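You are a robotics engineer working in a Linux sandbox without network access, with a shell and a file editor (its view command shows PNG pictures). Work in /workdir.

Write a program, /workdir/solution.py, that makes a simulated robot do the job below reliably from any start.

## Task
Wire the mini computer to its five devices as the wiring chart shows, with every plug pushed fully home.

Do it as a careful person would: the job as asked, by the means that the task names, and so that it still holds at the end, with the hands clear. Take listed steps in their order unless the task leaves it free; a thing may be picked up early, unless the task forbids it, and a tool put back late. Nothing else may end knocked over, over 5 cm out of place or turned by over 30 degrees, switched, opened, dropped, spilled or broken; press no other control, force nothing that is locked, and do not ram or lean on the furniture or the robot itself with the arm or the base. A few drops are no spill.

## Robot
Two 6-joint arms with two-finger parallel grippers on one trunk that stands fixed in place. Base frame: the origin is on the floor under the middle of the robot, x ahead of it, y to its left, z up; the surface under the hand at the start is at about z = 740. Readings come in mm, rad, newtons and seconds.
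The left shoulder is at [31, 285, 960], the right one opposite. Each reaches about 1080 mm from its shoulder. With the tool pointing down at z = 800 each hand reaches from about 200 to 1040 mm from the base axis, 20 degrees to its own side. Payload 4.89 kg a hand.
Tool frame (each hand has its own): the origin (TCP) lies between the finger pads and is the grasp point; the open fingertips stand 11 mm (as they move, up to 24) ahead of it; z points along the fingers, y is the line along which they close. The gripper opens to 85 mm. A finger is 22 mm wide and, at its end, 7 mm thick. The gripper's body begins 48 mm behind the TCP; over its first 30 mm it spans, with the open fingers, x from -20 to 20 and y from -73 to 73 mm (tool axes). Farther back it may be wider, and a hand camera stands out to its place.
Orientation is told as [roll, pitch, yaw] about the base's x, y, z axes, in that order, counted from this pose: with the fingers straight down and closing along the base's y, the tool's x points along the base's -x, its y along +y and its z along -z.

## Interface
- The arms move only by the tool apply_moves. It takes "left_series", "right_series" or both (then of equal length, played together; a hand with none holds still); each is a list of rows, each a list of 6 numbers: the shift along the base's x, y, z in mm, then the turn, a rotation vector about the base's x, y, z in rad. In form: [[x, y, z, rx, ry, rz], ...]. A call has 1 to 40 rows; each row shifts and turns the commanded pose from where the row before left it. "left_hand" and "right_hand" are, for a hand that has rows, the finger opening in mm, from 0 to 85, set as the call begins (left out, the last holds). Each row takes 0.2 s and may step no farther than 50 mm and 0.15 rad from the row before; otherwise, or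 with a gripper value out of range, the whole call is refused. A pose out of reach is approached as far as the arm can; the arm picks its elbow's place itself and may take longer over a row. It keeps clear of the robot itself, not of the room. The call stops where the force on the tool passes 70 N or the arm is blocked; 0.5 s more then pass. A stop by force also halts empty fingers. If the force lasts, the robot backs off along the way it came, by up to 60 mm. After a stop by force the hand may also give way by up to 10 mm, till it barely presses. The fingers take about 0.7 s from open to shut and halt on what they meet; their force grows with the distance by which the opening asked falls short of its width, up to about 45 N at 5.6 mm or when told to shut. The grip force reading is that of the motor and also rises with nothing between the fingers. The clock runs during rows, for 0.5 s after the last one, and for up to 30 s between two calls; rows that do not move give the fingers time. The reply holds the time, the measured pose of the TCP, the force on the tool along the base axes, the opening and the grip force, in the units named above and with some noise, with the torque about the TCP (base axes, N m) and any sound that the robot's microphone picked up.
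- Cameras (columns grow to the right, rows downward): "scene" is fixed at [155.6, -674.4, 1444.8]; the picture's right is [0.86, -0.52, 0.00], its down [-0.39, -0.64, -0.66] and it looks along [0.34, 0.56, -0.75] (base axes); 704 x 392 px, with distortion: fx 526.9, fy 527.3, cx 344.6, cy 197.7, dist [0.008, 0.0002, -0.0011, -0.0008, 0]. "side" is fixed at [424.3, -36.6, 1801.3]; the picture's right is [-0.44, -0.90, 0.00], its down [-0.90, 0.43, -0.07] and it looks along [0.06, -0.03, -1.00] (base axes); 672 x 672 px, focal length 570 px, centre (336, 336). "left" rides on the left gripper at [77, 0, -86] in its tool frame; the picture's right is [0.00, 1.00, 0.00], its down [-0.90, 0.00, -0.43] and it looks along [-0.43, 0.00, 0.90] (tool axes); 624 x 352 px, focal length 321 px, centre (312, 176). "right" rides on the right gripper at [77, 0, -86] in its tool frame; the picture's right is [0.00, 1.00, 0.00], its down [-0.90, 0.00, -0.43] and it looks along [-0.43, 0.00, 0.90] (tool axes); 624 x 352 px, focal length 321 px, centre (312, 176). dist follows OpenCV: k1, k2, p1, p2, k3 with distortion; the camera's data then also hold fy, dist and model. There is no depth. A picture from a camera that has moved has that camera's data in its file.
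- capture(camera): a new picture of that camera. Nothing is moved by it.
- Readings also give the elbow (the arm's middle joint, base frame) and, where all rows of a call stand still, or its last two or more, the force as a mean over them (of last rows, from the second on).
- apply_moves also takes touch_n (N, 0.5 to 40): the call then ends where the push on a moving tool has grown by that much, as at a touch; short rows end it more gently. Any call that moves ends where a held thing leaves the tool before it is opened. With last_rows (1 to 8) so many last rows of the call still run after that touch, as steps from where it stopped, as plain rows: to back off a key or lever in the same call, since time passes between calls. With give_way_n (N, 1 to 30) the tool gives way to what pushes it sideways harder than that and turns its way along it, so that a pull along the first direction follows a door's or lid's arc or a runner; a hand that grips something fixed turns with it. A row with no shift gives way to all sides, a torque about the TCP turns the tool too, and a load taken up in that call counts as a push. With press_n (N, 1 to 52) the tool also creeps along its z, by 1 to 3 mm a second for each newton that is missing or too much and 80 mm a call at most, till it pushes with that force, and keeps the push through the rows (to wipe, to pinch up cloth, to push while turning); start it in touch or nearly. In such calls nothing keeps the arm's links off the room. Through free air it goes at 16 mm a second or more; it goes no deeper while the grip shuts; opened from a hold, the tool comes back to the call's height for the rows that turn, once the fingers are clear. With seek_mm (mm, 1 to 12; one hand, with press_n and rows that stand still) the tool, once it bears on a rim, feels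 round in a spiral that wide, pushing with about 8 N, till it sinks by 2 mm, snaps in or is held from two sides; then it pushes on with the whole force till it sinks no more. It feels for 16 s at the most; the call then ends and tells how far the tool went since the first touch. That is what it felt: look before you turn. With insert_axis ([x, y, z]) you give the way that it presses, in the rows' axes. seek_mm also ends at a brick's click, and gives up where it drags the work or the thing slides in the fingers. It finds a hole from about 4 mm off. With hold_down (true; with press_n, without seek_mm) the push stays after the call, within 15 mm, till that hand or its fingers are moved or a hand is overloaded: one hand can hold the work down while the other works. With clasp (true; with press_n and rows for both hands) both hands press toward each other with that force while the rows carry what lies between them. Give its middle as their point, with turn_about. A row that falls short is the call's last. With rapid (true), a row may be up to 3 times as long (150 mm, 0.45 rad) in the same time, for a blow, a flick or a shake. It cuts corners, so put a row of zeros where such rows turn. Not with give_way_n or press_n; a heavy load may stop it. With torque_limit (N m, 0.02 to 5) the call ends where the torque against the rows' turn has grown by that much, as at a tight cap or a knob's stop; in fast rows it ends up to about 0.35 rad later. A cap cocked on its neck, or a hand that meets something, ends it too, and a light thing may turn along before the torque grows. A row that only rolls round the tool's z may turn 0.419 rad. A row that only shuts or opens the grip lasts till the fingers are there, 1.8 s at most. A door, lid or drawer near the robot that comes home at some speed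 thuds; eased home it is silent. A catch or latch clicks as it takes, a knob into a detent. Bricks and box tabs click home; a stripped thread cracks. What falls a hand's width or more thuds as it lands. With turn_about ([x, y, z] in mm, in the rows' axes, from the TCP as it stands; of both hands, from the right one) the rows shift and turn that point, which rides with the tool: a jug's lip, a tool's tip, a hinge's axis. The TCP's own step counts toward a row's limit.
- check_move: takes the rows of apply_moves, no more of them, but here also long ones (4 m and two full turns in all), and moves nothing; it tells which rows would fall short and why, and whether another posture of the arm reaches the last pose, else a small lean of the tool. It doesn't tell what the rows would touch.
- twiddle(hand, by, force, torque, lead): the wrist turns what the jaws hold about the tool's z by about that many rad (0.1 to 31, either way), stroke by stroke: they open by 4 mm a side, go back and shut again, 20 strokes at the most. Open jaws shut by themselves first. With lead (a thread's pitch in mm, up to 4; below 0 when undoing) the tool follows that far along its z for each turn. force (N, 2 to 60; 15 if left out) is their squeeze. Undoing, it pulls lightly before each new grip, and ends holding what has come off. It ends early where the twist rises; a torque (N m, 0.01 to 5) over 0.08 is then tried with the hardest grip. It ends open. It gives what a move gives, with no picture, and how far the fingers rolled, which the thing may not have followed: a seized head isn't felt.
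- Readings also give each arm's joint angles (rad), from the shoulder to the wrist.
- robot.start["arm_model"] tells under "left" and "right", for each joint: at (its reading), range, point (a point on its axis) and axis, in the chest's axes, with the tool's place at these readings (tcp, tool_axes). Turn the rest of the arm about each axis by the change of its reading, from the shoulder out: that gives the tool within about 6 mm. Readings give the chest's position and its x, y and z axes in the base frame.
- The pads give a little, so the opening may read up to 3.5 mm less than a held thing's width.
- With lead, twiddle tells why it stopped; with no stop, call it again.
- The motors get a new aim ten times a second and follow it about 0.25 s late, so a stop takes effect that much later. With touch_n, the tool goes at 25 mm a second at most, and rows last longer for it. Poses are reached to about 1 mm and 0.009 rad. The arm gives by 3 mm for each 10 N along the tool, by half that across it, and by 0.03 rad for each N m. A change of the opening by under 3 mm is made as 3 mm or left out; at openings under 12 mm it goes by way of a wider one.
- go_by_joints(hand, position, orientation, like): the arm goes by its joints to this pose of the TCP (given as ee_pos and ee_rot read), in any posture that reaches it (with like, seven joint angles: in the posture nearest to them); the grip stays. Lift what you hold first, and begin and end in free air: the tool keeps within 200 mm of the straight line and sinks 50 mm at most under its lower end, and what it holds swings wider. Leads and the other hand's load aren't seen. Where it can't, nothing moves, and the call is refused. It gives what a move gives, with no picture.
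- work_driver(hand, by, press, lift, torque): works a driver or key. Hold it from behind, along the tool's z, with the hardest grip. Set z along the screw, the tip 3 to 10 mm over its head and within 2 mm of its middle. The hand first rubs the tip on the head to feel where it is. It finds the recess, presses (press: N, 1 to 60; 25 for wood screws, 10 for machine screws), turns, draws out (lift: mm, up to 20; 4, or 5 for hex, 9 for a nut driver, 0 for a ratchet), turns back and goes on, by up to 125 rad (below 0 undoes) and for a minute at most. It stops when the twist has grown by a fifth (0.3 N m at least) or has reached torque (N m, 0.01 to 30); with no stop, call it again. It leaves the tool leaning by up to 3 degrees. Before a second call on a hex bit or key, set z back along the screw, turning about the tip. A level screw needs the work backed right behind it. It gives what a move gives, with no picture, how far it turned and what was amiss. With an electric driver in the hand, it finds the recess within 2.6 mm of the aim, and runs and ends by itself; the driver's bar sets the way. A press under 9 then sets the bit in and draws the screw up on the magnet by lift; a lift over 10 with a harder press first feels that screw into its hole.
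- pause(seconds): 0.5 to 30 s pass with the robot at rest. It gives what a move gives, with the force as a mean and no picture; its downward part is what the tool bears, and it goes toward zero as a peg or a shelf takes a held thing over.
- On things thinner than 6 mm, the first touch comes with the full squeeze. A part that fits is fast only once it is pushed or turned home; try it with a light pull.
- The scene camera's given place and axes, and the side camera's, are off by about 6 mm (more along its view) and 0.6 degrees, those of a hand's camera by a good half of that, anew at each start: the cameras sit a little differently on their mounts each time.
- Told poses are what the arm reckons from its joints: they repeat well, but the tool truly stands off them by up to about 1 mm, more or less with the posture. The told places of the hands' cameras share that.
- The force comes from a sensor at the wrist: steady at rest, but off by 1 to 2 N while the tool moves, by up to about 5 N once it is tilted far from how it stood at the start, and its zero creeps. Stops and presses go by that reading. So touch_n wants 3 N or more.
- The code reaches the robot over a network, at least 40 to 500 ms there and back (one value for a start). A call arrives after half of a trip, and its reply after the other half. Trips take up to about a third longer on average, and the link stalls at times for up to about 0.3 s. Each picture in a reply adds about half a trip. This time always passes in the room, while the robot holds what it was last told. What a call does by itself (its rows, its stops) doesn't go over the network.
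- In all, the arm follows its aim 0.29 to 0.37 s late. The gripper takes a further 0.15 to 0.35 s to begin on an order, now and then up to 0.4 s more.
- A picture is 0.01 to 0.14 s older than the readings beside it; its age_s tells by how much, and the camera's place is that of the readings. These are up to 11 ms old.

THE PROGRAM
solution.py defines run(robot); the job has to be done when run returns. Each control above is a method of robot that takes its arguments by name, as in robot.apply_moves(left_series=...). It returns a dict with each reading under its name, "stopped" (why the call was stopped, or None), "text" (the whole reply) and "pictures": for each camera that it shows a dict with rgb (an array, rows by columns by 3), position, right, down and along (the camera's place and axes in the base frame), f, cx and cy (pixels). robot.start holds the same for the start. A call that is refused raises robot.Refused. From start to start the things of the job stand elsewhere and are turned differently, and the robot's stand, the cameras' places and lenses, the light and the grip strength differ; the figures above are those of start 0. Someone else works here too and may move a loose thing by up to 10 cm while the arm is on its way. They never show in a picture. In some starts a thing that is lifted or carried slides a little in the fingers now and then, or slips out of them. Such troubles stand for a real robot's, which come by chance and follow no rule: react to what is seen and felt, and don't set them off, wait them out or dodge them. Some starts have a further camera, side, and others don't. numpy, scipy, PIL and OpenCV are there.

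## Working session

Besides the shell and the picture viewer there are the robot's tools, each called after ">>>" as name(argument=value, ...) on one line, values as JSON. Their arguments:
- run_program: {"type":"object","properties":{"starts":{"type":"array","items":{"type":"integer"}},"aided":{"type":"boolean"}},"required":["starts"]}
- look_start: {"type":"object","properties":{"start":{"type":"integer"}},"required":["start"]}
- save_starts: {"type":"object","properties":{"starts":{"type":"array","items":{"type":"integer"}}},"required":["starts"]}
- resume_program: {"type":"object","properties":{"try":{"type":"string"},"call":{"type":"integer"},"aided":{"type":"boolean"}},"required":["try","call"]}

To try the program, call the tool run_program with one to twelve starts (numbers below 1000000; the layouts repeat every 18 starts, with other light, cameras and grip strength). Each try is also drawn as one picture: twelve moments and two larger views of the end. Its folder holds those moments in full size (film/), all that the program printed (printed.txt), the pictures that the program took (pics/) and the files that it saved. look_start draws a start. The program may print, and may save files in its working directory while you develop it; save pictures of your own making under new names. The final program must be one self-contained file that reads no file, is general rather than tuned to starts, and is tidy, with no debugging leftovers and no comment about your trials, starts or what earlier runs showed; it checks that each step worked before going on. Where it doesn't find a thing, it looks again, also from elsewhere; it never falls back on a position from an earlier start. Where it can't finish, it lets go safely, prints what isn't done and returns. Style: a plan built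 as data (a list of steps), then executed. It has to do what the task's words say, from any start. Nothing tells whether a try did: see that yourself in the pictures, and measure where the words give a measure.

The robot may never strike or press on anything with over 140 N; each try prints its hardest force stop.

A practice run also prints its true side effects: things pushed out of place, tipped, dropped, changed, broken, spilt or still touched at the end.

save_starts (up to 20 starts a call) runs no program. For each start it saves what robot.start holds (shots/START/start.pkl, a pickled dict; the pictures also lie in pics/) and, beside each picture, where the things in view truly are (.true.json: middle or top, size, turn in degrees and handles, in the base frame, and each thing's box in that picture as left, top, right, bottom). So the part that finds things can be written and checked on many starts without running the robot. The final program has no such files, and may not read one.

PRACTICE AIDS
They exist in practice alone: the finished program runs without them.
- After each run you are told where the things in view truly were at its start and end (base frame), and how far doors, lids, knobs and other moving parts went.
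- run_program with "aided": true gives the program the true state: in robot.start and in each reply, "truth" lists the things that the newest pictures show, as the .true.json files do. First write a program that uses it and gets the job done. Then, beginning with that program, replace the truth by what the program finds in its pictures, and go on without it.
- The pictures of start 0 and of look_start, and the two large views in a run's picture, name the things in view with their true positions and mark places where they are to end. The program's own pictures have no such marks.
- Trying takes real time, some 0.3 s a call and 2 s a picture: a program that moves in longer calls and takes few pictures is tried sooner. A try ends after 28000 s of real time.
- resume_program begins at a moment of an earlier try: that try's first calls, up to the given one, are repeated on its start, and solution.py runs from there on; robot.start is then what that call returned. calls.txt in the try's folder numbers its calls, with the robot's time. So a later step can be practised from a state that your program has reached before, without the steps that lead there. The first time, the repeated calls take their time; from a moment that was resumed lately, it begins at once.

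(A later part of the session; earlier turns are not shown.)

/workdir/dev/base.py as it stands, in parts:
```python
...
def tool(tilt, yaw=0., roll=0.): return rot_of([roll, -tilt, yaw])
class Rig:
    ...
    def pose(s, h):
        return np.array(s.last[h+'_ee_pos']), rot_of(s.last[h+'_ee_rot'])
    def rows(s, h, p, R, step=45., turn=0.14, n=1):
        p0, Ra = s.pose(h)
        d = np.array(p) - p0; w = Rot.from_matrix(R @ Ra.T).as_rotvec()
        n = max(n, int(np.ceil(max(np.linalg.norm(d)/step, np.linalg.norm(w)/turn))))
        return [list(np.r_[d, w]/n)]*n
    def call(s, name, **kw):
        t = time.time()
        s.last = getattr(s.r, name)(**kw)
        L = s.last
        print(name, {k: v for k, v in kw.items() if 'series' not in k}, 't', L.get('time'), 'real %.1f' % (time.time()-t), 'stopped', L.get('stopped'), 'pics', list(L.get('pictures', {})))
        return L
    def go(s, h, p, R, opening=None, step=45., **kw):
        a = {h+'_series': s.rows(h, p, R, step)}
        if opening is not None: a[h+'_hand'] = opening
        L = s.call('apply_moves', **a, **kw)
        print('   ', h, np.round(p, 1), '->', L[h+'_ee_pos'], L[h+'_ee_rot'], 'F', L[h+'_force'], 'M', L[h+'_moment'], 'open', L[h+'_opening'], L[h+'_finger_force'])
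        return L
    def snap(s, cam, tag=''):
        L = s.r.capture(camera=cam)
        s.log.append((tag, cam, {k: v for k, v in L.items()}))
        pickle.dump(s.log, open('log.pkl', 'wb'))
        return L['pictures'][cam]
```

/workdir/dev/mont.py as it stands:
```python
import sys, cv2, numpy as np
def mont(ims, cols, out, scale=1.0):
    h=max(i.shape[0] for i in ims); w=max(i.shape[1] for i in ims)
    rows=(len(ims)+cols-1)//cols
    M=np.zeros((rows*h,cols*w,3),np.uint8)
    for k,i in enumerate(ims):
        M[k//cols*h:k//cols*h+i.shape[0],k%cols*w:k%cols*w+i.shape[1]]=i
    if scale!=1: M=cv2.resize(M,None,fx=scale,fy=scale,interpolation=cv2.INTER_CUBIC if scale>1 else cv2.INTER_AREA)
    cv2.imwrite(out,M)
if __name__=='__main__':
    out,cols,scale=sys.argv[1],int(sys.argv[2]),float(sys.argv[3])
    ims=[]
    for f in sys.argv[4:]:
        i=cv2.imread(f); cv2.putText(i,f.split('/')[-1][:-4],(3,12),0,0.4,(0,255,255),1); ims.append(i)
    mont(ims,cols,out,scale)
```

```bash
cd /workdir; head -14 runs/005_start0/printed.txt; cat dev/base.py > solution.py; cat >> solution.py <<'EOF'
D = np.radians
def run(robot):
    g = Rig(robot)
    h='left'
    g.go('right', [450, -520, 1000], tool(D(0)))
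    g.go(h, [450, 300, 950], tool(D(20)))
    def chk(p,R):
        p0,Ra=g.pose(h)
        w=Rot.from_matrix(R@Ra.T).as_rotvec()
        return robot.check_move(left_series=[list(np.r_[np.array(p)-p0,w])])['text']
    for p,t,y in [([350,300,765],25,0),([400,350,765],25,0),([350,300,765],15,0),([350,300,765],10,0),([350,350,765],10,0),([350,350,765],0,0),([350,350,850],0,0),([350,350,850],10,0),([300,-200,765],25,0),([350,-350,765],25,0),([350,-350,765],25,30),([350,-350,765],25,-30)]:
        print(p,t,y,chk(p,tool(D(t),D(y))))
    for p,t,y in [([420,350,800],15,0),([400,350,800],15,0),([380,350,800],15,0),([360,350,800],15,0),([340,350,800],15,0)]:
        L=g.go(h,p,tool(D(t),D(y)),step=20); print(L['left_joint angles'])
    g.snap('side');g.snap('scene')
EOF
```

```text
apply_moves {} t 1.9 real 1.1 stopped None pics []
    right [ 450 -520 1000] -> [449.3, -519.6, 1000.0] [0.003, -0.004, 0.0] F [0.7, 0.3, -0.1] M [-0.03, 0.1, -0.01] open 85.2 0.1
apply_moves {} t 4.2 real 1.4 stopped None pics []
    left [450 300 950] -> [449.7, 299.6, 950.1] [0.002, -0.352, 0.002] F [1.0, -0.4, 1.4] M [0.05, 0.19, 0.04] open 85.2 0.0
[0, 0, 0, 0, 0, 0] 1 {} [449.8, 299.7, 950.1] [0.004, -0.351, 0.004] 5.5
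[0, 0, 0, 0, 0, 0] 1 {} [449.8, 299.7, 950.1] [0.004, -0.351, 0.004] 6.8
[0, 0.3, 0, 0, 0, 0] 1 {} [449.8, 299.7, 950.1] [0.004, -0.351, 0.004] 8.0
[0, 0.3, 0, 0, 0, 0] 1 {} [449.8, 299.7, 950.1] [0.004, -0.351, 0.004] 9.2
[0, 0.3, 0, 0, 0, 0] 1 {} [450.3, 300.4, 950.1] [0.004, -0.351, 0.004] 10.4
[0, 0.3, 0, 0, 0, 0] 1 {} [450.3, 300.4, 950.1] [0.004, -0.351, 0.004] 11.6
[0, 0.3, 0, 0, 0, 0] 1 {} [450.3, 300.4, 950.1] [0.004, -0.351, 0.004] 12.9
[0, 0, -1, 0, 0, 0] 1 {} [449.5, 301.2, 949.1] [0.004, -0.351, 0.004] 14.1
[0, 0, -1, 0, 0, 0] 1 {} [449.5, 301.1, 948.0] [0.004, -0.351, 0.004] 15.4
[0, 0, -1, 0, 0, 0] 1 {} [449.4, 301.1, 947.1] [0.004, -0.351, 0.004] 16.6
```

>>> run_program(starts=[0], aided=true)

```text
start 0: the program ran to its end; ended at 18 s after 21 calls; force stops 0; side effects: none; picture: runs/006_start0/film.png
truly, at the start (base frame, mm): blue network lead middle [402.0, 221.0, 743.0]; blue network plug middle [520.0, 285.0, 746.0], turned -80.0 degrees; blue network plug middle [535.0, 202.0, 746.0], turned -80.0 degrees; black power lead middle [449.0, 122.0, 743.0]; black power plug middle [580.0, 143.0, 746.0], turned -99.0 degrees; black power plug middle [566.0, 60.0, 746.0], turned -99.0 degrees; white disk lead middle [472.0, -12.0, 742.0]; white disk plug middle [604.0, -3.0, 745.0], turned -104.0 degrees; white disk plug middle [583.0, -84.0, 745.0], turned -104.0 degrees; red screen lead middle [412.0, -125.0, 743.0]; red screen plug middle [540.0, -155.0, 746.0], turned -122.0 degrees; red screen plug middle [496.0, -227.0, 746.0], turned -122.0 degrees; green sound lead middle [388.0, -420.0, 742.0]; green sound plug middle [474.0, -317.0, 745.0], turned -58.0 degrees; green sound plug middle [519.0, -388.0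, 745.0], turned -58.0 degrees; wiring chart middle [914.0, -60.0, 943.0], turned -90.0 degrees
truly, at the end (base frame, mm): blue network lead middle [402.0, 221.0, 743.0]; blue network plug middle [520.0, 285.0, 746.0], turned -80.0 degrees; blue network plug middle [535.0, 202.0, 746.0], turned -80.0 degrees; black power lead middle [449.0, 122.0, 743.0]; black power plug middle [580.0, 143.0, 746.0], turned -99.0 degrees; black power plug middle [566.0, 60.0, 746.0], turned -99.0 degrees; white disk lead middle [472.0, -12.0, 742.0]; white disk plug middle [604.0, -3.0, 745.0], turned -104.0 degrees; white disk plug middle [583.0, -84.0, 745.0], turned -104.0 degrees; red screen lead middle [412.0, -125.0, 743.0]; red screen plug middle [540.0, -155.0, 746.0], turned -122.0 degrees; red screen plug middle [496.0, -227.0, 746.0], turned -122.0 degrees; green sound lead middle [388.0, -420.0, 742.0]; green sound plug middle [474.0, -317.0, 745.0], turned -58.0 degrees; green sound plug middle [519.0, -388.0, 745.0], turned -58.0 degrees
 (row 1: the arm would meet the robot's body; short by 39.0 mm and 0.035 rad; no clear posture reaches the last pose from here; it does with the tool turned by [-0.175, 0.192, -0.035] rad about the base axes)
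[350, 350, 765] 0 0 every row is in reach
[350, 350, 850] 0 0 every row is in reach
[350, 350, 850] 10 0 every row is in reach
[300, -200, 765] 25 0 left hand would fall short: row 1 (row 1: the arm would meet the other arm; short by 12.0 mm and 0.0 rad; no clear posture reaches the last pose from here; it does with the tool turned by [-0.244, 0.0, -0.105] rad about the base axes)
[350, -350, 765] 25 0 left hand would fall short: row 1 (row 1: the arm would meet the other arm; short by 66.0 mm and 0.0 rad; no clear posture reaches the last pose from here; it does with the tool turned by [-0.175, 0.192, -0.07] rad about the base axes)
[350, -350, 765] 25 30 left hand would fall short: row 1 (row 1: the arm would meet the other arm; short by 82.0 mm and 0.052 rad; no clear posture reaches the last pose from here; it does with the tool turned by [-0.122, 0.227, 0.0] rad about the base axes)
[350, -350, 765] 25 -30 left hand would fall short: row 1 (row 1: the arm would meet the other arm; short by 8.0 mm and 0.0 rad; no clear posture reaches the last pose from here; it does with the tool turned by [-0.209, 0.122, -0.105] rad about the base axes)
apply_moves {} t 11.8 real 1.7 stopped None pics []
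    left [420 350 800] -> [419.9, 350.2, 799.5] [-0.005, -0.26, 0.0] F [0.2, -0.1, 1.1] M [0.02, 0.06, 0.02] open 85.2 0.0
[-0.227, 0.134, 0.0, 2.693, 3.081, 1.508, -0.22]
apply_moves {} t 13.0 real 1.1 stopped None pics []
    left [400 350 800] -> [400.5, 349.8, 800.3] [0.004, -0.265, -0.002] F [0.9, -0.2, 0.6] M [0.03, 0.14, 0.01] open 85.2 0.0
[-0.237, 0.096, 0.0, 2.749, 3.105, 1.513, -0.23]
apply_moves {} t 14.4 real 0.9 stopped None pics []
    left [380 350 800] -> [386.1, 349.8, 800.0] [0.004, -0.265, -0.002] F [0.6, 0.7, 1.0] M [-0.09, 0.12, -0.02] open 85.2 0.0
[-0.251, 0.068, 0.0, 2.786, 3.11, 1.51, -0.244]
apply_moves {} t 15.6 real 0.7 stopped None pics []
    left [360 350 800] -> [386.3, 349.8, 800.1] [0.004, -0.265, -0.002] F [0.6, 0.3, 0.9] M [-0.05, 0.11, -0.02] open 85.2 0.0
[-0.25, 0.068, 0.0, 2.784, 3.11, 1.51, -0.244]
apply_moves {} t 16.9 real 0.7 stopped None pics []
    left [340 350 800] -> [386.3, 349.8, 800.1] [0.004, -0.265, -0.002] F [0.4, 0.4, 1.0] M [-0.06, 0.09, -0.02] open 85.2 0.1
[-0.25, 0.068, 0.0, 2.784, 3.11, 1.51, -0.244]
```

```bash
cd /workdir; head -12 runs/006_start0/printed.txt | cut -c1-330
```

```text
apply_moves {} t 1.9 real 1.4 stopped None pics []
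    right [ 450 -520 1000] -> [449.3, -519.6, 1000.0] [0.003, -0.004, 0.0] F [0.7, 0.3, -0.1] M [-0.03, 0.1, -0.01] open 85.2 0.1
apply_moves {} t 4.2 real 1.6 stopped None pics []
    left [450 300 950] -> [449.7, 299.6, 950.1] [0.002, -0.352, 0.002] F [1.0, -0.4, 1.4] M [0.05, 0.19, 0.04] open 85.2 0.0
[350, 300, 765] 25 0 left hand would fall short: row 1 (row 1: the arm would meet the robot's body; short by 86.0 mm and 0.035 rad; another posture of the arm reaches the last pose)
[400, 350, 765] 25 0 left hand would fall short: row 1 (row 1: the arm would meet the robot's body; short by 60.0 mm and 0.017 rad; no clear posture reaches the last pose from here; it does with the tool turned by [-0.244, 0.0, -0.105] rad about the base axes)
[350, 300, 765] 15 0 left hand would fall short: row 1 (row 1: the arm would meet the robot's body; short by 45.0 mm and 0.017 rad; no clear posture reaches the last pose from here; it does with the tool turned by [-0.244, 0.0, -0.07] rad about the base axes)
[350, 300, 765] 10 0 left hand would fall short: row 1 (row 1: the arm would meet the robot's body; short by 11.0 mm and 0.017 rad; no clear posture reaches the last pose from here; it does with the tool turned by [-0.175, 0.192, -0.035] rad about the base axes)
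[350, 350, 765] 10 0 left hand would fall short: row 1 (row 1: the arm would meet the robot's body; short by 39.0 mm and 0.035 rad; no clear posture reaches the last pose from here; it does with the tool turned by [-0.175, 0.192, -0.035] rad about the base axes)
[350, 350, 765] 0 0 every row is in reach
[350, 350, 850] 0 0 every row is in reach
[350, 350, 850] 10 0 every row is in reach
```

View /workdir/runs/006_start0/film.png

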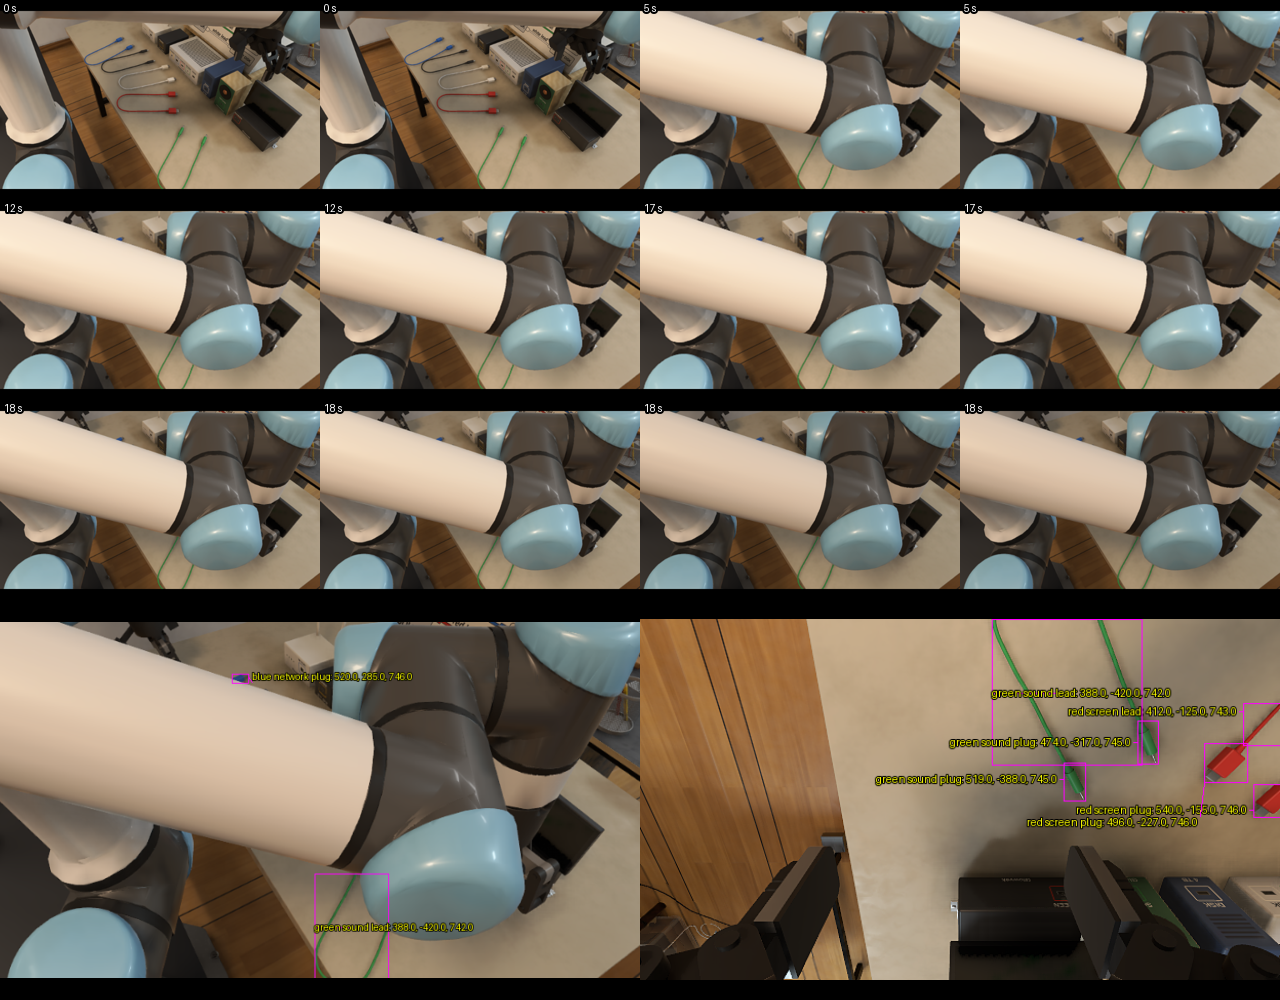

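```bash
cd /workdir; cat dev/base.py > solution.py; cat >> solution.py <<'EOF'
D = np.radians
CAM=np.array([77.,0,-86])
def run(robot):
    g = Rig(robot)
    chart=None
    for t in robot.start['truth']:
        if 'chart' in t['name']: chart=t['centre']
    def both(pl,Rl,pr,Rr):
        n=max(len(g.rows('left',pl,Rl)),len(g.rows('right',pr,Rr)))
        L=g.call('apply_moves',left_series=g.rows('left',pl,Rl,n=n),right_series=g.rows('right',pr,Rr,n=n))
        print(np.round(np.array(L['left_ee_pos'])-pl,1),np.round(np.array(L['right_ee_pos'])-pr,1))
    both([440,200,960],tool(D(28)),[440,-200,960],tool(D(28)))
    both([440,130,930],tool(D(30)),[440,-130,930],tool(D(30)))
    g.snap('left','row'); g.snap('right','row')
    for t in g.log[-1][2]['truth']+g.log[-2][2]['truth']:
        if 'chart' in t['name']: chart=t['centre']
    fx,cy=chart[0]-260,chart[1]
    R=tool(D(-15))
    both(np.array([fx-190,cy+210,1090])-R@CAM,R,np.array([fx-190,cy-190,1090])-R@CAM,R)
    g.snap('left','survey'); g.snap('right','survey')
    park={'left':[450,600,1030],'right':[450,-600,1030]}
    for h,o,sg in (('left','right',1),('right','left',-1)):
        g.go(o,park[o],tool(0))
        def look(y,dist,tilt,yaw,tag):
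            R=tool(D(tilt),D(yaw))
            ax=R@np.array([-0.43,0,0.903])
            c=np.array([fx,cy+y,774])-dist*ax
            g.go(h,c-R@CAM,R); g.snap(h,tag)
        g.go(h,[fx-100,cy+sg*100,950],tool(D(20)))
        look(0,230,25,35,'cal'); look(0,210,35,0,'cal'); look(0,230,25,-35,'cal'); look(0,240,5,0,'cal')
        for y in ([215] if h=='left' else [-200,-290]):
            look(y,220,30,0,'dev')
        p,R=g.pose(h); g.go(h,[fx-120,p[1],1000],tool(0))
EOF
```

```text
(no output)
```

>>> run_program(starts=[18,19,20,21,22,23], aided=true)

```text
start 18: the program ran to its end; ended at 52 s after 35 calls; force stops 0; side effects: none; picture: runs/007_start18/film.png
truly, at the start (base frame, mm): blue network lead middle [402.0, 221.0, 743.0]; blue network plug middle [520.0, 285.0, 746.0], turned -80.0 degrees; blue network plug middle [535.0, 202.0, 746.0], turned -80.0 degrees; black power lead middle [449.0, 122.0, 743.0]; black power plug middle [580.0, 143.0, 746.0], turned -99.0 degrees; black power plug middle [566.0, 60.0, 746.0], turned -99.0 degrees; white disk lead middle [472.0, -12.0, 742.0]; white disk plug middle [604.0, -3.0, 745.0], turned -104.0 degrees; white disk plug middle [583.0, -84.0, 745.0], turned -104.0 degrees; red screen lead middle [412.0, -125.0, 743.0]; red screen plug middle [540.0, -155.0, 746.0], turned -122.0 degrees; red screen plug middle [496.0, -227.0, 746.0], turned -122.0 degrees; green sound lead middle [388.0, -420.0, 742.0]; green sound plug middle [474.0, -317.0, 745.0], turned -58.0 degrees; green sound plug middle [519.0, -388.0, 745.0], turned -58.0 degrees; wiring chart middle [914.0, -60.0, 943.0], turned -90.0 degrees
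truly, at the end (base frame, mm): blue network lead middle [402.0, 221.0, 743.0]; blue network plug middle [520.0, 285.0, 746.0], turned -80.0 degrees; blue network plug middle [535.0, 202.0, 746.0], turned -80.0 degrees; black power lead middle [449.0, 122.0, 743.0]; black power plug middle [580.0, 143.0, 746.0], turned -99.0 degrees; black power plug middle [566.0, 60.0, 746.0], turned -99.0 degrees; white disk lead middle [472.0, -12.0, 742.0]; white disk plug middle [604.0, -3.0, 745.0], turned -104.0 degrees; white disk plug middle [583.0, -84.0, 745.0], turned -104.0 degrees; red screen lead middle [412.0, -125.0, 743.0]; red screen plug middle [540.0, -155.0, 746.0], turned -122.0 degrees; red screen plug middle [496.0, -227.0, 746.0], turned -122.0 degrees; green sound lead middle [388.0, -420.0, 742.0]; green sound plug middle [474.0, -317.0, 745.0], turned -58.0 degrees; green sound plug middle [519.0, -388.0, 745.0], turned -58.0 degrees
-59.4, 852.0] [-0.002, -0.606, -0.002] F [1.2, 0.6, 0.3] M [-0.06, 0.2, -0.02] open 85.3 0.0
apply_moves {} t 19.6 real 1.4 stopped None pics []
    left [595.6 -19.1 875. ] -> [595.9, -18.9, 875.2] [0.0, -0.441, -0.614] F [0.0, 0.3, 0.0] M [-0.01, 0.01, 0.0] open 85.3 0.1
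apply_moves {} t 22.3 real 1.5 stopped None pics []
    left [616.5 -60.  901.9] -> [616.2, -60.5, 901.8] [-0.002, -0.08, 0.005] F [-0.5, -0.5, -0.1] M [0.07, -0.06, 0.01] open 85.3 0.0
apply_moves {} t 25.8 real 1.8 stopped None pics []
    left [582.4 155.  862.8] -> [582.5, 154.6, 862.2] [0.005, -0.529, -0.007] F [1.4, 1.3, 0.0] M [-0.16, 0.2, -0.06] open 85.3 0.2
apply_moves {} t 28.1 real 1.3 stopped None pics []
    left [ 534.   154.6 1000. ] -> [533.9, 154.8, 999.9] [-0.004, -0.002, 0.002] F [-0.1, -0.8, 0.0] M [0.12, 0.01, 0.0] open 85.3 0.1
apply_moves {} t 31.3 real 2.1 stopped None pics []
    left [ 450  600 1030] -> [450.1, 600.0, 1029.7] [-0.007, 0.0, 0.002] F [-0.2, -0.3, 0.2] M [0.05, -0.02, 0.0] open 85.3 0.0
apply_moves {} t 34.6 real 2.4 stopped None pics []
    right [ 554. -160.  950.] -> [554.7, -158.8, 949.7] [0.0, -0.349, 0.002] F [0.5, 0.0, 0.8] M [-0.01, 0.09, -0.03] open 85.3 0.1
apply_moves {} t 36.6 real 1.3 stopped None pics []
    right [ 595.6 -100.9  875. ] -> [595.7, -101.9, 875.2] [0.003, -0.436, 0.609] F [0.0, -0.8, 0.9] M [0.05, 0.02, 0.02] open 85.3 0.1
apply_moves {} t 39.1 real 1.4 stopped None pics []
    right [583.7 -60.  851.3] -> [583.7, -59.6, 851.7] [0.0, -0.618, -0.004] F [0.8, 0.2, 1.8] M [-0.02, 0.21, -0.05] open 85.3 0.1
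apply_moves {} t 41.6 real 1.4 stopped None pics []
    right [595.6 -19.1 875. ] -> [595.7, -19.8, 875.0] [0.0, -0.43, -0.613] F [0.4, 0.3, 1.4] M [0.03, 0.08, -0.07] open 85.3 0.1
apply_moves {} t 44.2 real 1.5 stopped None pics []
    right [616.5 -60.  901.9] -> [617.0, -59.5, 902.9] [0.002, -0.087, 0.007] F [-0.4, -0.4, 0.2] M [0.04, -0.06, -0.02] open 85.3 0.0
apply_moves {} t 46.7 real 1.4 stopped None pics []
    right [ 582.4 -260.   862.8] -> [581.5, -259.4, 862.2] [0.0, -0.527, -0.004] F [0.7, 0.5, 1.5] M [-0.07, 0.18, -0.06] open 85.3 0.0
apply_moves {} t 48.9 real 1.0 stopped None pics []
    right [ 582.4 -350.   862.8] -> [582.7, -350.5, 862.2] [0.0, -0.522, 0.0] F [0.6, 0.3, 1.2] M [-0.04, 0.18, -0.04] open 85.3 0.1
apply_moves {} t 51.4 real 1.3 stopped None pics []
    right [ 534.  -350.5 1000. ] -> [534.9, -350.2, 1000.7] [-0.002, 0.002, 0.0] F [-0.3, -0.4, -0.3] M [0.07, -0.05, -0.03] open 85.3 0.1

start 19: the program ran to its end; ended at 44 s after 35 calls; force stops 0; side effects: none; picture: runs/007_start19/film.png
truly, at the start (base frame, mm): blue network lead middle [340.0, 145.0, 743.0]; blue network plug middle [460.0, 203.0, 746.0], turned -82.0 degrees; blue network plug middle [472.0, 120.0, 746.0], turned -82.0 degrees; black power lead middle [406.0, 70.0, 742.0]; black power plug middle [545.0, 96.0, 746.0], turned -114.0 degrees; black power plug middle [511.0, 19.0, 746.0], turned -114.0 degrees; white disk lead middle [428.0, -106.0, 742.0]; white disk plug middle [558.0, -80.0, 745.0], turned -97.0 degrees; white disk plug middle [547.0, -163.0, 745.0], turned -97.0 degrees; red screen lead middle [345.0, -263.0, 743.0]; red screen plug middle [452.0, -184.0, 746.0], turned -72.0 degrees; red screen plug middle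 [478.0, -264.0, 746.0], turned -72.0 degrees; green sound lead middle [368.0, -377.0, 742.0]; green sound plug middle [494.0, -331.0, 745.0], turned -88.0 degrees; green sound plug middle [497.0, -415.0, 745.0], turned -88.0 degrees; wiring chart middle [864.0, -110.0, 943.0], turned -90.0 degrees
truly, at the end (base frame, mm): blue network lead middle [340.0, 145.0, 743.0]; blue network plug middle [460.0, 203.0, 746.0], turned -82.0 degrees; blue network plug middle [472.0, 120.0, 746.0], turned -82.0 degrees; black power lead middle [406.0, 70.0, 742.0]; black power plug middle [545.0, 96.0, 746.0], turned -114.0 degrees; black power plug middle [511.0, 19.0, 746.0], turned -114.0 degrees; white disk lead middle [428.0, -106.0, 742.0]; white disk plug middle [558.0, -80.0, 745.0], turned -97.0 degrees; white disk plug middle [547.0, -163.0, 745.0], turned -97.0 degrees; red screen lead middle [345.0, -263.0, 743.0]; red screen plug middle [452.0, -184.0, 746.0], turned -72.0 degrees; red screen plug middle [478.0, -264.0, 746.0], turned -72.0 degrees; green sound lead middle [368.0, -377.0, 742.0]; green sound plug middle [494.0, -331.0, 745.0], turned -88.0 degrees; green sound plug middle [497.0, -415.0, 745.0], turned -88.0 degrees
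4, 0.003] F [3.2, -0.8, 0.7] M [0.12, 0.41, 0.04] open 85.1 0.1
apply_moves {} t 17.1 real 1.2 stopped None pics []
    left [545.6 -69.1 875. ] -> [546.0, -68.7, 874.5] [0.002, -0.433, -0.611] F [1.9, -0.3, 0.3] M [0.05, 0.24, -0.08] open 85.1 0.1
apply_moves {} t 19.3 real 1.3 stopped None pics []
    left [ 566.5 -110.   901.9] -> [565.7, -109.8, 902.5] [0.006, -0.089, -0.002] F [1.0, 0.6, -0.2] M [-0.08, 0.16, -0.03] open 85.1 0.1
apply_moves {} t 21.5 real 1.3 stopped None pics []
    left [532.4 105.  862.8] -> [532.7, 104.6, 863.3] [-0.007, -0.52, 0.004] F [2.1, -0.2, 0.2] M [0.03, 0.27, 0.0] open 85.1 0.1
apply_moves {} t 23.5 real 1.2 stopped None pics []
    left [ 484.   104.6 1000. ] -> [483.6, 104.4, 1000.0] [-0.003, -0.007, -0.002] F [1.5, 0.2, 0.4] M [-0.02, 0.23, 0.0] open 85.1 0.0
apply_moves {} t 26.9 real 2.3 stopped None pics []
    left [ 450  600 1030] -> [450.6, 600.3, 1029.4] [0.002, 0.0, -0.002] F [-0.2, 0.0, -0.1] M [0.02, -0.01, 0.01] open 85.1 0.1
apply_moves {} t 29.6 real 2.0 stopped None pics []
    right [ 504. -210.  950.] -> [503.2, -210.4, 950.6] [-0.009, -0.346, 0.004] F [0.8, -1.3, 0.3] M [0.21, 0.11, 0.08] open 85.1 0.0
apply_moves {} t 31.4 real 1.1 stopped None pics []
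    right [ 545.6 -150.9  875. ] -> [546.2, -150.6, 875.1] [0.005, -0.438, 0.611] F [0.4, -1.4, 0.6] M [0.18, 0.05, 0.13] open 85.1 0.0
apply_moves {} t 33.6 real 1.3 stopped None pics []
    right [ 533.7 -110.   851.3] -> [533.6, -110.1, 851.5] [0.002, -0.611, -0.004] F [1.7, -2.6, 0.6] M [0.34, 0.23, 0.24] open 85.1 0.1
apply_moves {} t 35.8 real 1.3 stopped None pics []
    right [545.6 -69.1 875. ] -> [545.6, -69.6, 874.8] [0.004, -0.433, -0.611] F [1.2, -1.5, -0.5] M [0.2, 0.12, 0.04] open 85.1 0.1
apply_moves {} t 38.0 real 1.3 stopped None pics []
    right [ 566.5 -110.   901.9] -> [567.0, -109.5, 901.8] [0.003, -0.089, -0.001] F [-0.2, 0.3, 0.0] M [-0.02, -0.02, -0.01] open 85.1 0.0
apply_moves {} t 40.2 real 1.2 stopped None pics []
    right [ 532.4 -310.   862.8] -> [532.2, -310.1, 863.5] [-0.002, -0.525, 0.006] F [1.1, -1.8, 0.5] M [0.22, 0.18, 0.17] open 85.1 0.1
apply_moves {} t 41.8 real 0.8 stopped None pics []
    right [ 532.4 -400.   862.8] -> [532.7, -400.2, 861.3] [-0.002, -0.522, -0.003] F [1.5, -1.9, -0.2] M [0.26, 0.17, 0.16] open 85.1 0.0
apply_moves {} t 43.8 real 1.1 stopped None pics []
    right [ 484.  -400.2 1000. ] -> [484.0, -400.1, 1000.9] [-0.002, -0.005, -0.002] F [0.0, 0.0, 0.1] M [0.02, 0.0, -0.02] open 85.1 0.1

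start 20: the program ran to its end; ended at 41 s after 35 calls; force stops 0; side effects: none; picture: runs/007_start20/film.png
truly, at the start (base frame, mm): blue network lead middle [351.0, 426.0, 743.0]; blue network plug middle [482.0, 397.0, 746.0], turned -121.0 degrees; blue network plug middle [439.0, 325.0, 746.0], turned -121.0 degrees; black power lead middle [334.0, 169.0, 744.0]; black power plug middle [470.0, 177.0, 746.0], turned -105.0 degrees; black power plug middle [438.0, 91.0, 746.0], turned -104.0 degrees; white disk lead middle [348.0, 86.0, 742.0]; white disk plug middle [466.0, 138.0, 745.0], turned -92.0 degrees; white disk plug middle [479.0, 49.0, 745.0], turned -88.0 degrees; red screen lead middle [323.0, -46.0, 743.0]; red screen plug middle [453.0, -25.0, 746.0], turned -99.0 degrees; red screen plug middle [440.0, -108.0, 746.0], turned -99.0 degrees; green sound lead middle [376.0, -211.0, 742.0]; green sound plug middle [505.0, -174.0, 745.0], turned -92.0 degrees; green sound plug middle [502.0, -258.0, 745.0], turned -92.0 degrees; wiring chart middle [814.0, 90.0, 943.0], turned -90.0 degrees
truly, at the end (base frame, mm): blue network lead middle [351.0, 426.0, 743.0]; blue network plug middle [482.0, 397.0, 746.0], turned -121.0 degrees; blue network plug middle [439.0, 325.0, 746.0], turned -121.0 degrees; black power lead middle [334.0, 169.0, 744.0]; black power plug middle [470.0, 177.0, 746.0], turned -105.0 degrees; black power plug middle [438.0, 91.0, 746.0], turned -104.0 degrees; white disk lead middle [348.0, 86.0, 742.0]; white disk plug middle [466.0, 138.0, 745.0], turned -92.0 degrees; white disk plug middle [479.0, 49.0, 745.0], turned -88.0 degrees; red screen lead middle [323.0, -46.0, 743.0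]; red screen plug middle [453.0, -25.0, 746.0], turned -99.0 degrees; red screen plug middle [440.0, -108.0, 746.0], turned -99.0 degrees; green sound lead middle [376.0, -211.0, 742.0]; green sound plug middle [505.0, -174.0, 745.0], turned -92.0 degrees; green sound plug middle [502.0, -258.0, 745.0], turned -92.0 degrees
, 90.9, 851.3] [-0.005, -0.606, -0.003] F [0.1, -1.9, -0.2] M [0.26, 0.0, 0.15] open 85.0 0.1
apply_moves {} t 15.9 real 1.1 stopped None pics []
    left [495.6 130.9 875. ] -> [495.8, 130.3, 874.6] [0.004, -0.44, -0.614] F [0.9, -1.3, 0.6] M [0.25, 0.16, 0.03] open 85.0 0.1
apply_moves {} t 17.9 real 1.3 stopped None pics []
    left [516.5  90.  901.9] -> [517.0, 90.6, 902.6] [0.004, -0.081, 0.005] F [-0.3, 1.0, 0.3] M [-0.13, -0.01, -0.04] open 85.0 0.1
apply_moves {} t 19.7 real 1.1 stopped None pics []
    left [482.4 305.  862.8] -> [482.4, 304.9, 862.0] [-0.007, -0.522, -0.002] F [-0.5, -2.0, -0.4] M [0.28, -0.08, 0.14] open 85.0 0.1
apply_moves {} t 21.3 real 1.0 stopped None pics []
    left [ 434.   304.9 1000. ] -> [433.5, 305.0, 1000.2] [0.005, -0.005, 0.001] F [-0.1, 0.6, 0.0] M [-0.04, 0.0, -0.01] open 85.0 0.2
apply_moves {} t 23.4 real 1.6 stopped None pics []
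    left [ 450  600 1030] -> [451.0, 599.7, 1030.7] [-0.006, 0.002, 0.0] F [0.5, 0.8, 0.9] M [-0.08, 0.07, 0.02] open 85.0 0.1
apply_moves {} t 27.7 real 2.7 stopped None pics []
    right [454. -10. 950.] -> [455.3, -10.0, 949.7] [0.0, -0.349, -0.005] F [0.1, 0.2, -0.1] M [-0.04, 0.0, -0.01] open 85.0 0.0
apply_moves {} t 29.4 real 1.4 stopped None pics []
    right [495.6  49.1 875. ] -> [495.0, 49.4, 875.3] [0.004, -0.436, 0.616] F [-0.7, -0.1, -0.2] M [0.02, -0.11, -0.01] open 85.0 0.2
apply_moves {} t 31.4 real 1.2 stopped None pics []
    right [483.7  90.  851.3] -> [484.4, 89.9, 851.3] [-0.002, -0.618, -0.005] F [0.4, 0.6, -0.2] M [-0.06, 0.04, -0.03] open 85.0 0.0
apply_moves {} t 34.0 real 1.6 stopped None pics []
    right [495.6 130.9 875. ] -> [494.3, 130.6, 874.0] [0.007, -0.433, -0.609] F [0.3, 0.9, -0.1] M [-0.1, 0.05, -0.05] open 85.0 0.1
apply_moves {} t 35.8 real 1.1 stopped None pics []
    right [516.5  90.  901.9] -> [516.7, 91.1, 902.7] [0.0, -0.089, 0.003] F [0.0, -0.1, 0.2] M [0.02, 0.01, 0.0] open 85.0 0.0
apply_moves {} t 37.6 real 1.2 stopped None pics []
    right [ 482.4 -110.   862.8] -> [481.8, -111.2, 862.7] [0.0, -0.52, 0.0] F [0.5, 0.9, -0.5] M [-0.12, 0.05, -0.06] open 85.0 0.0
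apply_moves {} t 38.9 real 0.7 stopped None pics []
    right [ 482.4 -200.   862.8] -> [482.8, -199.0, 862.3] [0.0, -0.518, 0.0] F [0.5, 0.8, -0.6] M [-0.11, 0.04, -0.06] open 85.0 0.0
apply_moves {} t 40.7 real 1.1 stopped None pics []
    right [ 434. -199. 1000.] -> [433.5, -199.7, 1000.1] [-0.006, -0.007, -0.005] F [-0.4, -0.5, 0.2] M [0.06, -0.06, -0.02] open 85.0 0.0

start 21: the program ran to its end; ended at 47 s after 35 calls; force stops 0; side effects: none; picture: runs/007_start21/film.png
truly, at the start (base frame, mm): blue network lead middle [416.0, 197.0, 743.0]; blue network plug middle [514.0, 288.0, 746.0], turned -65.0 degrees; blue network plug middle [550.0, 212.0, 746.0], turned -65.0 degrees; black power lead middle [421.0, 46.0, 744.0]; black power plug middle [549.0, 67.0, 746.0], turned -101.0 degrees; black power plug middle [540.0, -18.0, 746.0], turned -101.0 degrees; white disk lead middle [472.0, -17.0, 742.0]; white disk plug middle [600.0, 14.0, 745.0], turned -95.0 degrees; white disk plug middle [593.0, -70.0, 745.0], turned -95.0 degrees; red screen lead middle [422.0, -122.0, 743.0]; red screen plug middle [554.0, -130.0, 746.0], turned -112.0 degrees; red screen plug middle [522.0, -208.0, 746.0], turned -112.0 degrees; green sound lead middle [417.0, -316.0, 742.0]; green sound plug middle [548.0, -284.0, 745.0], turned -94.0 degrees; green sound plug middle [542.0, -368.0, 745.0], turned -94.0 degrees; wiring chart middle [914.0, -10.0, 943.0], turned -90.0 degrees
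truly, at the end (base frame, mm): blue network lead middle [416.0, 197.0, 743.0]; blue network plug middle [514.0, 288.0, 746.0], turned -65.0 degrees; blue network plug middle [550.0, 212.0, 746.0], turned -65.0 degrees; black power lead middle [421.0, 46.0, 744.0]; black power plug middle [549.0, 67.0, 746.0], turned -101.0 degrees; black power plug middle [540.0, -18.0, 746.0], turned -101.0 degrees; white disk lead middle [472.0, -17.0, 742.0]; white disk plug middle [600.0, 14.0, 745.0], turned -95.0 degrees; white disk plug middle [593.0, -70.0, 745.0], turned -95.0 degrees; red screen lead middle [422.0, -122.0, 743.0]; red screen plug middle [554.0, -130.0, 746.0], turned -112.0 degrees; red screen plug middle [522.0, -208.0, 746.0], turned -112.0 degrees; green sound lead middle [417.0, -316.0, 742.0]; green sound plug middle [548.0, -284.0, 745.0], turned -94.0 degrees; green sound plug middle [542.0, -368.0, 745.0], turned -94.0 degrees
 -9.9, 851.9] [-0.003, -0.611, 0.002] F [-3.0, -1.2, 0.3] M [0.18, -0.34, 0.09] open 85.2 0.0
apply_moves {} t 18.0 real 1.2 stopped None pics []
    left [595.6  30.9 875. ] -> [595.7, 30.9, 874.2] [0.0, -0.438, -0.614] F [-0.9, -1.6, 0.3] M [0.24, -0.09, 0.11] open 85.2 0.1
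apply_moves {} t 20.5 real 1.5 stopped None pics []
    left [616.5 -10.  901.9] -> [616.2, -10.1, 901.2] [0.0, -0.089, 0.0] F [-0.6, -0.1, 0.1] M [0.01, -0.06, 0.0] open 85.2 0.1
apply_moves {} t 23.0 real 1.4 stopped None pics []
    left [582.4 205.  862.8] -> [582.7, 205.4, 863.3] [-0.003, -0.519, -0.002] F [-2.7, -1.1, -0.3] M [0.18, -0.37, 0.07] open 85.2 0.1
apply_moves {} t 25.1 real 1.3 stopped None pics []
    left [ 534.   205.4 1000. ] -> [533.8, 205.4, 999.8] [0.002, -0.009, 0.002] F [-0.4, -0.4, 0.0] M [0.06, -0.05, -0.01] open 85.2 0.2
apply_moves {} t 27.9 real 1.8 stopped None pics []
    left [ 450  600 1030] -> [450.1, 599.7, 1030.5] [-0.003, 0.005, 0.0] F [-0.6, 0.0, 0.5] M [0.0, -0.08, 0.01] open 85.2 0.0
apply_moves {} t 31.4 real 2.3 stopped None pics []
    right [ 554. -110.  950.] -> [554.0, -110.1, 949.4] [0.0, -0.351, 0.004] F [-0.1, 0.1, 1.5] M [-0.01, 0.01, -0.03] open 85.2 0.1
apply_moves {} t 33.3 real 1.5 stopped None pics []
    right [595.6 -50.9 875. ] -> [595.8, -51.4, 875.0] [0.004, -0.434, 0.611] F [-1.1, 1.2, 1.1] M [-0.2, -0.15, -0.11] open 85.2 0.1
apply_moves {} t 35.7 real 1.4 stopped None pics []
    right [583.7 -10.  851.3] -> [583.7, -9.6, 851.9] [-0.002, -0.611, -0.002] F [0.0, 0.8, 2.2] M [-0.08, 0.13, -0.08] open 85.2 0.1
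apply_moves {} t 38.0 real 1.3 stopped None pics []
    right [595.6  30.9 875. ] -> [595.3, 30.1, 874.8] [-0.003, -0.438, -0.607] F [0.8, 0.0, 1.3] M [0.01, 0.13, -0.03] open 85.2 0.1
apply_moves {} t 40.3 real 1.4 stopped None pics []
    right [616.5 -10.  901.9] -> [617.2, -9.3, 902.3] [0.0, -0.089, -0.005] F [0.1, 0.7, 0.0] M [-0.1, 0.0, -0.02] open 85.2 0.1
apply_moves {} t 42.7 real 1.3 stopped None pics []
    right [ 582.4 -210.   862.8] -> [581.6, -210.2, 862.6] [0.0, -0.522, 0.002] F [-0.6, 1.9, 2.2] M [-0.23, 0.03, -0.14] open 85.2 0.1
apply_moves {} t 44.4 real 1.0 stopped None pics []
    right [ 582.4 -300.   862.8] -> [582.6, -299.7, 862.3] [0.0, -0.522, 0.002] F [0.2, 1.0, 2.0] M [-0.13, 0.14, -0.1] open 85.2 0.0
apply_moves {} t 46.5 real 1.2 stopped None pics []
    right [ 534.  -299.7 1000. ] -> [533.5, -299.1, 1000.0] [-0.002, -0.004, 0.001] F [0.3, 0.7, -0.3] M [-0.09, 0.04, 0.0] open 85.2 0.0

start 22: the program ran to its end; ended at 41 s after 35 calls; force stops 0; side effects: none; picture: runs/007_start22/film.png
truly, at the start (base frame, mm): blue network lead middle [354.0, 148.0, 743.0]; blue network plug middle [462.0, 228.0, 746.0], turned -72.0 degrees; blue network plug middle [488.0, 148.0, 746.0], turned -72.0 degrees; black power lead middle [266.0, -31.0, 742.0]; black power plug middle [391.0, 12.0, 746.0], turned -90.0 degrees; black power plug middle [392.0, -72.0, 746.0], turned -90.0 degrees; white disk lead middle [374.0, -31.0, 744.0]; white disk plug middle [494.0, 18.0, 745.0], turned -86.0 degrees; white disk plug middle [500.0, -66.0, 745.0], turned -86.0 degrees; red screen lead middle [378.0, -189.0, 743.0]; red screen plug middle [498.0, -137.0, 746.0], turned -86.0 degrees; red screen plug middle [503.0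, -221.0, 746.0], turned -86.0 degrees; green sound lead middle [279.0, -300.0, 742.0]; green sound plug middle [393.0, -230.0, 745.0], turned -76.0 degrees; green sound plug middle [413.0, -311.0, 745.0], turned -76.0 degrees; wiring chart middle [813.0, -55.0, 943.0], turned -90.0 degrees
truly, at the end (base frame, mm): blue network lead middle [354.0, 148.0, 743.0]; blue network plug middle [462.0, 228.0, 746.0], turned -72.0 degrees; blue network plug middle [488.0, 148.0, 746.0], turned -72.0 degrees; black power lead middle [266.0, -31.0, 742.0]; black power plug middle [391.0, 12.0, 746.0], turned -90.0 degrees; black power plug middle [392.0, -72.0, 746.0], turned -90.0 degrees; white disk lead middle [374.0, -31.0, 744.0]; white disk plug middle [494.0, 18.0, 745.0], turned -86.0 degrees; white disk plug middle [500.0, -66.0, 745.0], turned -86.0 degrees; red screen lead middle [378.0, -189.0, 743.0]; red screen plug middle [498.0, -137.0, 746.0], turned -86.0 degrees; red screen plug middle [503.0, -221.0, 746.0], turned -86.0 degrees; green sound lead middle [279.0, -300.0, 742.0]; green sound plug middle [393.0, -230.0, 745.0], turned -76.0 degrees; green sound plug middle [413.0, -311.0, 745.0], turned -76.0 degrees
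-0.602, 0.002] F [1.3, -0.4, 1.3] M [0.07, 0.2, 0.04] open 85.1 0.2
apply_moves {} t 15.4 real 1.1 stopped None pics []
    left [494.6 -14.1 875. ] -> [494.4, -14.0, 874.4] [-0.005, -0.447, -0.613] F [0.6, 0.8, 0.5] M [-0.04, 0.06, -0.06] open 85.1 0.0
apply_moves {} t 17.6 real 1.3 stopped None pics []
    left [515.5 -55.  901.9] -> [515.0, -54.4, 902.1] [0.004, -0.08, -0.003] F [-0.4, -0.2, -0.1] M [0.02, -0.07, 0.0] open 85.1 0.1
apply_moves {} t 19.6 real 1.3 stopped None pics []
    left [481.4 160.  862.8] -> [481.7, 160.0, 863.0] [-0.005, -0.52, 0.007] F [1.0, -0.1, 1.5] M [0.05, 0.18, 0.01] open 85.1 0.1
apply_moves {} t 21.7 real 1.2 stopped None pics []
    left [ 433.  160. 1000.] -> [433.1, 160.1, 1000.1] [0.002, -0.004, 0.002] F [-0.5, 0.0, -0.1] M [0.01, -0.08, 0.01] open 85.1 0.1
apply_moves {} t 24.4 real 1.7 stopped None pics []
    left [ 450  600 1030] -> [450.4, 599.8, 1029.4] [-0.003, 0.0, -0.007] F [-0.5, -0.5, -0.3] M [0.09, -0.09, -0.01] open 85.1 0.1
apply_moves {} t 27.6 real 2.4 stopped None pics []
    right [ 453. -155.  950.] -> [453.0, -154.2, 949.9] [0.003, -0.351, -0.003] F [0.2, -1.1, -0.4] M [0.13, 0.02, 0.03] open 85.1 0.1
apply_moves {} t 29.4 real 1.2 stopped None pics []
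    right [494.6 -95.9 875. ] -> [495.1, -96.7, 875.3] [-0.003, -0.436, 0.618] F [-0.4, -0.9, 0.0] M [0.08, -0.05, 0.03] open 85.1 0.0
apply_moves {} t 31.4 real 1.6 stopped None pics []
    right [482.7 -55.  851.3] -> [482.8, -54.1, 851.9] [-0.002, -0.614, -0.004] F [-0.9, -1.8, -0.4] M [0.18, -0.1, 0.12] open 85.1 0.1
apply_moves {} t 33.3 real 1.2 stopped None pics []
    right [494.6 -14.1 875. ] -> [494.4, -14.8, 874.3] [0.005, -0.436, -0.609] F [-0.4, -0.9, 0.3] M [0.12, 0.01, 0.01] open 85.1 0.1
apply_moves {} t 35.2 real 1.2 stopped None pics []
    right [515.5 -55.  901.9] -> [515.4, -55.4, 902.0] [-0.002, -0.086, 0.002] F [-0.4, -0.3, -0.6] M [0.03, -0.03, -0.01] open 85.1 0.0
apply_moves {} t 37.3 real 1.3 stopped None pics []
    right [ 481.4 -255.   862.8] -> [481.1, -253.8, 863.4] [0.002, -0.522, 0.0] F [-1.0, -0.6, -0.5] M [0.04, -0.1, 0.01] open 85.1 0.1
apply_moves {} t 38.8 real 1.0 stopped None pics []
    right [ 481.4 -345.   862.8] -> [481.7, -345.5, 862.5] [0.002, -0.523, -0.002] F [-0.8, -1.3, 0.1] M [0.12, -0.02, 0.06] open 85.1 0.1
apply_moves {} t 40.8 real 1.2 stopped None pics []
    right [ 433.  -345.5 1000. ] -> [432.9, -345.1, 999.9] [-0.005, -0.004, -0.003] F [-0.1, -0.4, -0.5] M [0.06, -0.02, 0.0] open 85.1 0.0

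start 23: the program ran to its end; ended at 38 s after 35 calls; force stops 0; side effects: none; picture: runs/007_start23/film.png
truly, at the start (base frame, mm): blue network lead middle [265.0, 196.0, 742.0]; blue network plug middle [398.0, 213.0, 746.0], turned -101.0 degrees; blue network plug middle [383.0, 131.0, 746.0], turned -101.0 degrees; black power lead middle [383.0, 78.0, 746.0]; black power plug middle [469.0, 171.0, 746.0], turned -58.0 degrees; black power plug middle [513.0, 99.0, 746.0], turned -58.0 degrees; white disk lead middle [370.0, -43.0, 742.0]; white disk plug middle [483.0, 20.0, 745.0], turned -87.0 degrees; white disk plug middle [503.0, -62.0, 745.0], turned -78.0 degrees; red screen lead middle [277.0, -60.0, 743.0]; red screen plug middle [400.0, -29.0, 746.0], turned -95.0 degrees; red screen plug middle [404.0, -104.0, 746.0], turned -89.0 degrees; green sound lead middle [346.0, -371.0, 742.0]; green sound plug middle [445.0, -280.0, 745.0], turned -66.0 degrees; green sound plug middle [480.0, -357.0, 745.0], turned -66.0 degrees; wiring chart middle [814.0, -10.0, 943.0], turned -90.0 degrees
truly, at the end (base frame, mm): blue network lead middle [265.0, 196.0, 742.0]; blue network plug middle [398.0, 213.0, 746.0], turned -101.0 degrees; blue network plug middle [383.0, 131.0, 746.0], turned -101.0 degrees; black power lead middle [383.0, 78.0, 746.0]; black power plug middle [469.0, 171.0, 746.0], turned -58.0 degrees; black power plug middle [513.0, 99.0, 746.0], turned -58.0 degrees; white disk lead middle [370.0, -43.0, 742.0]; white disk plug middle [483.0, 20.0, 745.0], turned -87.0 degrees; white disk plug middle [503.0, -62.0, 745.0], turned -78.0 degrees; red screen lead middle [277.0, -60.0, 743.0];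 red screen plug middle [400.0, -29.0, 746.0], turned -95.0 degrees; red screen plug middle [404.0, -104.0, 746.0], turned -89.0 degrees; green sound lead middle [346.0, -371.0, 742.0]; green sound plug middle [445.0, -280.0, 745.0], turned -66.0 degrees; green sound plug middle [480.0, -357.0, 745.0], turned -66.0 degrees
, 851.4] [0.006, -0.611, 0.0] F [0.0, 0.1, -0.7] M [-0.01, -0.1, 0.01] open 85.1 0.1
apply_moves {} t 15.0 real 1.1 stopped None pics []
    left [495.6  30.9 875. ] -> [495.7, 31.1, 874.9] [-0.005, -0.438, -0.611] F [-0.2, -0.2, -0.7] M [-0.01, -0.09, 0.02] open 85.1 0.0
apply_moves {} t 17.1 real 1.3 stopped None pics []
    left [516.5 -10.  901.9] -> [516.1, -10.8, 902.1] [0.002, -0.082, 0.002] F [0.1, 0.3, -0.1] M [-0.03, 0.02, -0.01] open 85.1 0.1
apply_moves {} t 18.9 real 1.1 stopped None pics []
    left [482.4 205.  862.8] -> [482.6, 205.5, 862.9] [-0.002, -0.524, -0.005] F [-0.2, 0.0, 0.2] M [0.02, -0.07, 0.02] open 85.1 0.1
apply_moves {} t 20.5 real 1.0 stopped None pics []
    left [ 434.   205.5 1000. ] -> [434.4, 205.3, 999.8] [0.0, -0.004, 0.0] F [-0.3, 0.2, -0.4] M [-0.01, -0.03, 0.0] open 85.1 0.0
apply_moves {} t 23.0 real 1.6 stopped None pics []
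    left [ 450  600 1030] -> [449.4, 600.6, 1030.5] [-0.003, -0.002, 0.0] F [-0.2, 0.0, 0.1] M [0.0, -0.05, 0.01] open 85.1 0.0
apply_moves {} t 26.2 real 2.2 stopped None pics []
    right [ 454. -110.  950.] -> [452.9, -109.4, 949.9] [-0.005, -0.351, -0.005] F [-0.6, -0.9, -0.4] M [0.15, -0.1, 0.07] open 85.1 0.1
apply_moves {} t 27.9 real 1.1 stopped None pics []
    right [495.6 -50.9 875. ] -> [496.9, -51.5, 875.1] [0.0, -0.436, 0.611] F [-0.8, -0.1, -0.8] M [0.07, -0.11, -0.01] open 85.1 0.0
apply_moves {} t 29.7 real 1.1 stopped None pics []
    right [483.7 -10.  851.3] -> [482.9, -9.7, 851.0] [0.005, -0.611, 0.0] F [-0.9, -0.3, 0.0] M [0.08, -0.06, 0.04] open 85.1 0.0
apply_moves {} t 31.5 real 1.2 stopped None pics []
    right [495.6  30.9 875. ] -> [495.5, 30.3, 875.2] [0.002, -0.44, -0.614] F [-0.7, -0.4, -0.6] M [0.01, -0.11, 0.07] open 85.1 0.1
apply_moves {} t 33.6 real 1.4 stopped None pics []
    right [516.5 -10.  901.9] -> [516.7, -9.2, 901.9] [0.001, -0.085, 0.005] F [-0.5, 0.4, -0.7] M [-0.06, -0.07, 0.0] open 85.1 0.0
apply_moves {} t 35.4 real 1.2 stopped None pics []
    right [ 482.4 -210.   862.8] -> [481.4, -210.6, 863.2] [0.0, -0.527, 0.002] F [-0.9, 0.0, -0.5] M [0.03, -0.08, 0.01] open 85.1 0.0
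apply_moves {} t 36.6 real 0.9 stopped None pics []
    right [ 482.4 -300.   862.8] -> [483.0, -299.7, 862.4] [0.002, -0.525, -0.007] F [-0.9, 0.1, -0.6] M [-0.01, -0.1, 0.0] open 85.1 0.1
apply_moves {} t 38.3 real 1.0 stopped None pics []
    right [ 434.  -299.7 1000. ] -> [433.7, -299.9, 1000.5] [-0.002, -0.002, 0.0] F [0.2, 0.1, -0.4] M [0.0, 0.0, 0.0] open 85.1 0.1
```

```bash
cd /workdir; ls runs
```

```text
002_start0
003_start0
004_start0
005_start0
006_start0
007_start18
007_start19
007_start20
007_start21
007_start22
007_start23
```

```bash
cd /workdir; F=""; for s in 18 19 20 21 22 23; do P=runs/007_start$s/pics; F="$F $(ls $P/*_left.png | sed -n 2p) $(ls $P/*_left.png | sed -n 3p) $(ls $P/*_right.png | sed -n 3p)"; done; python3 dev/mont.py tmp/m.png 3 1 $F
```

```text
(no output)
```

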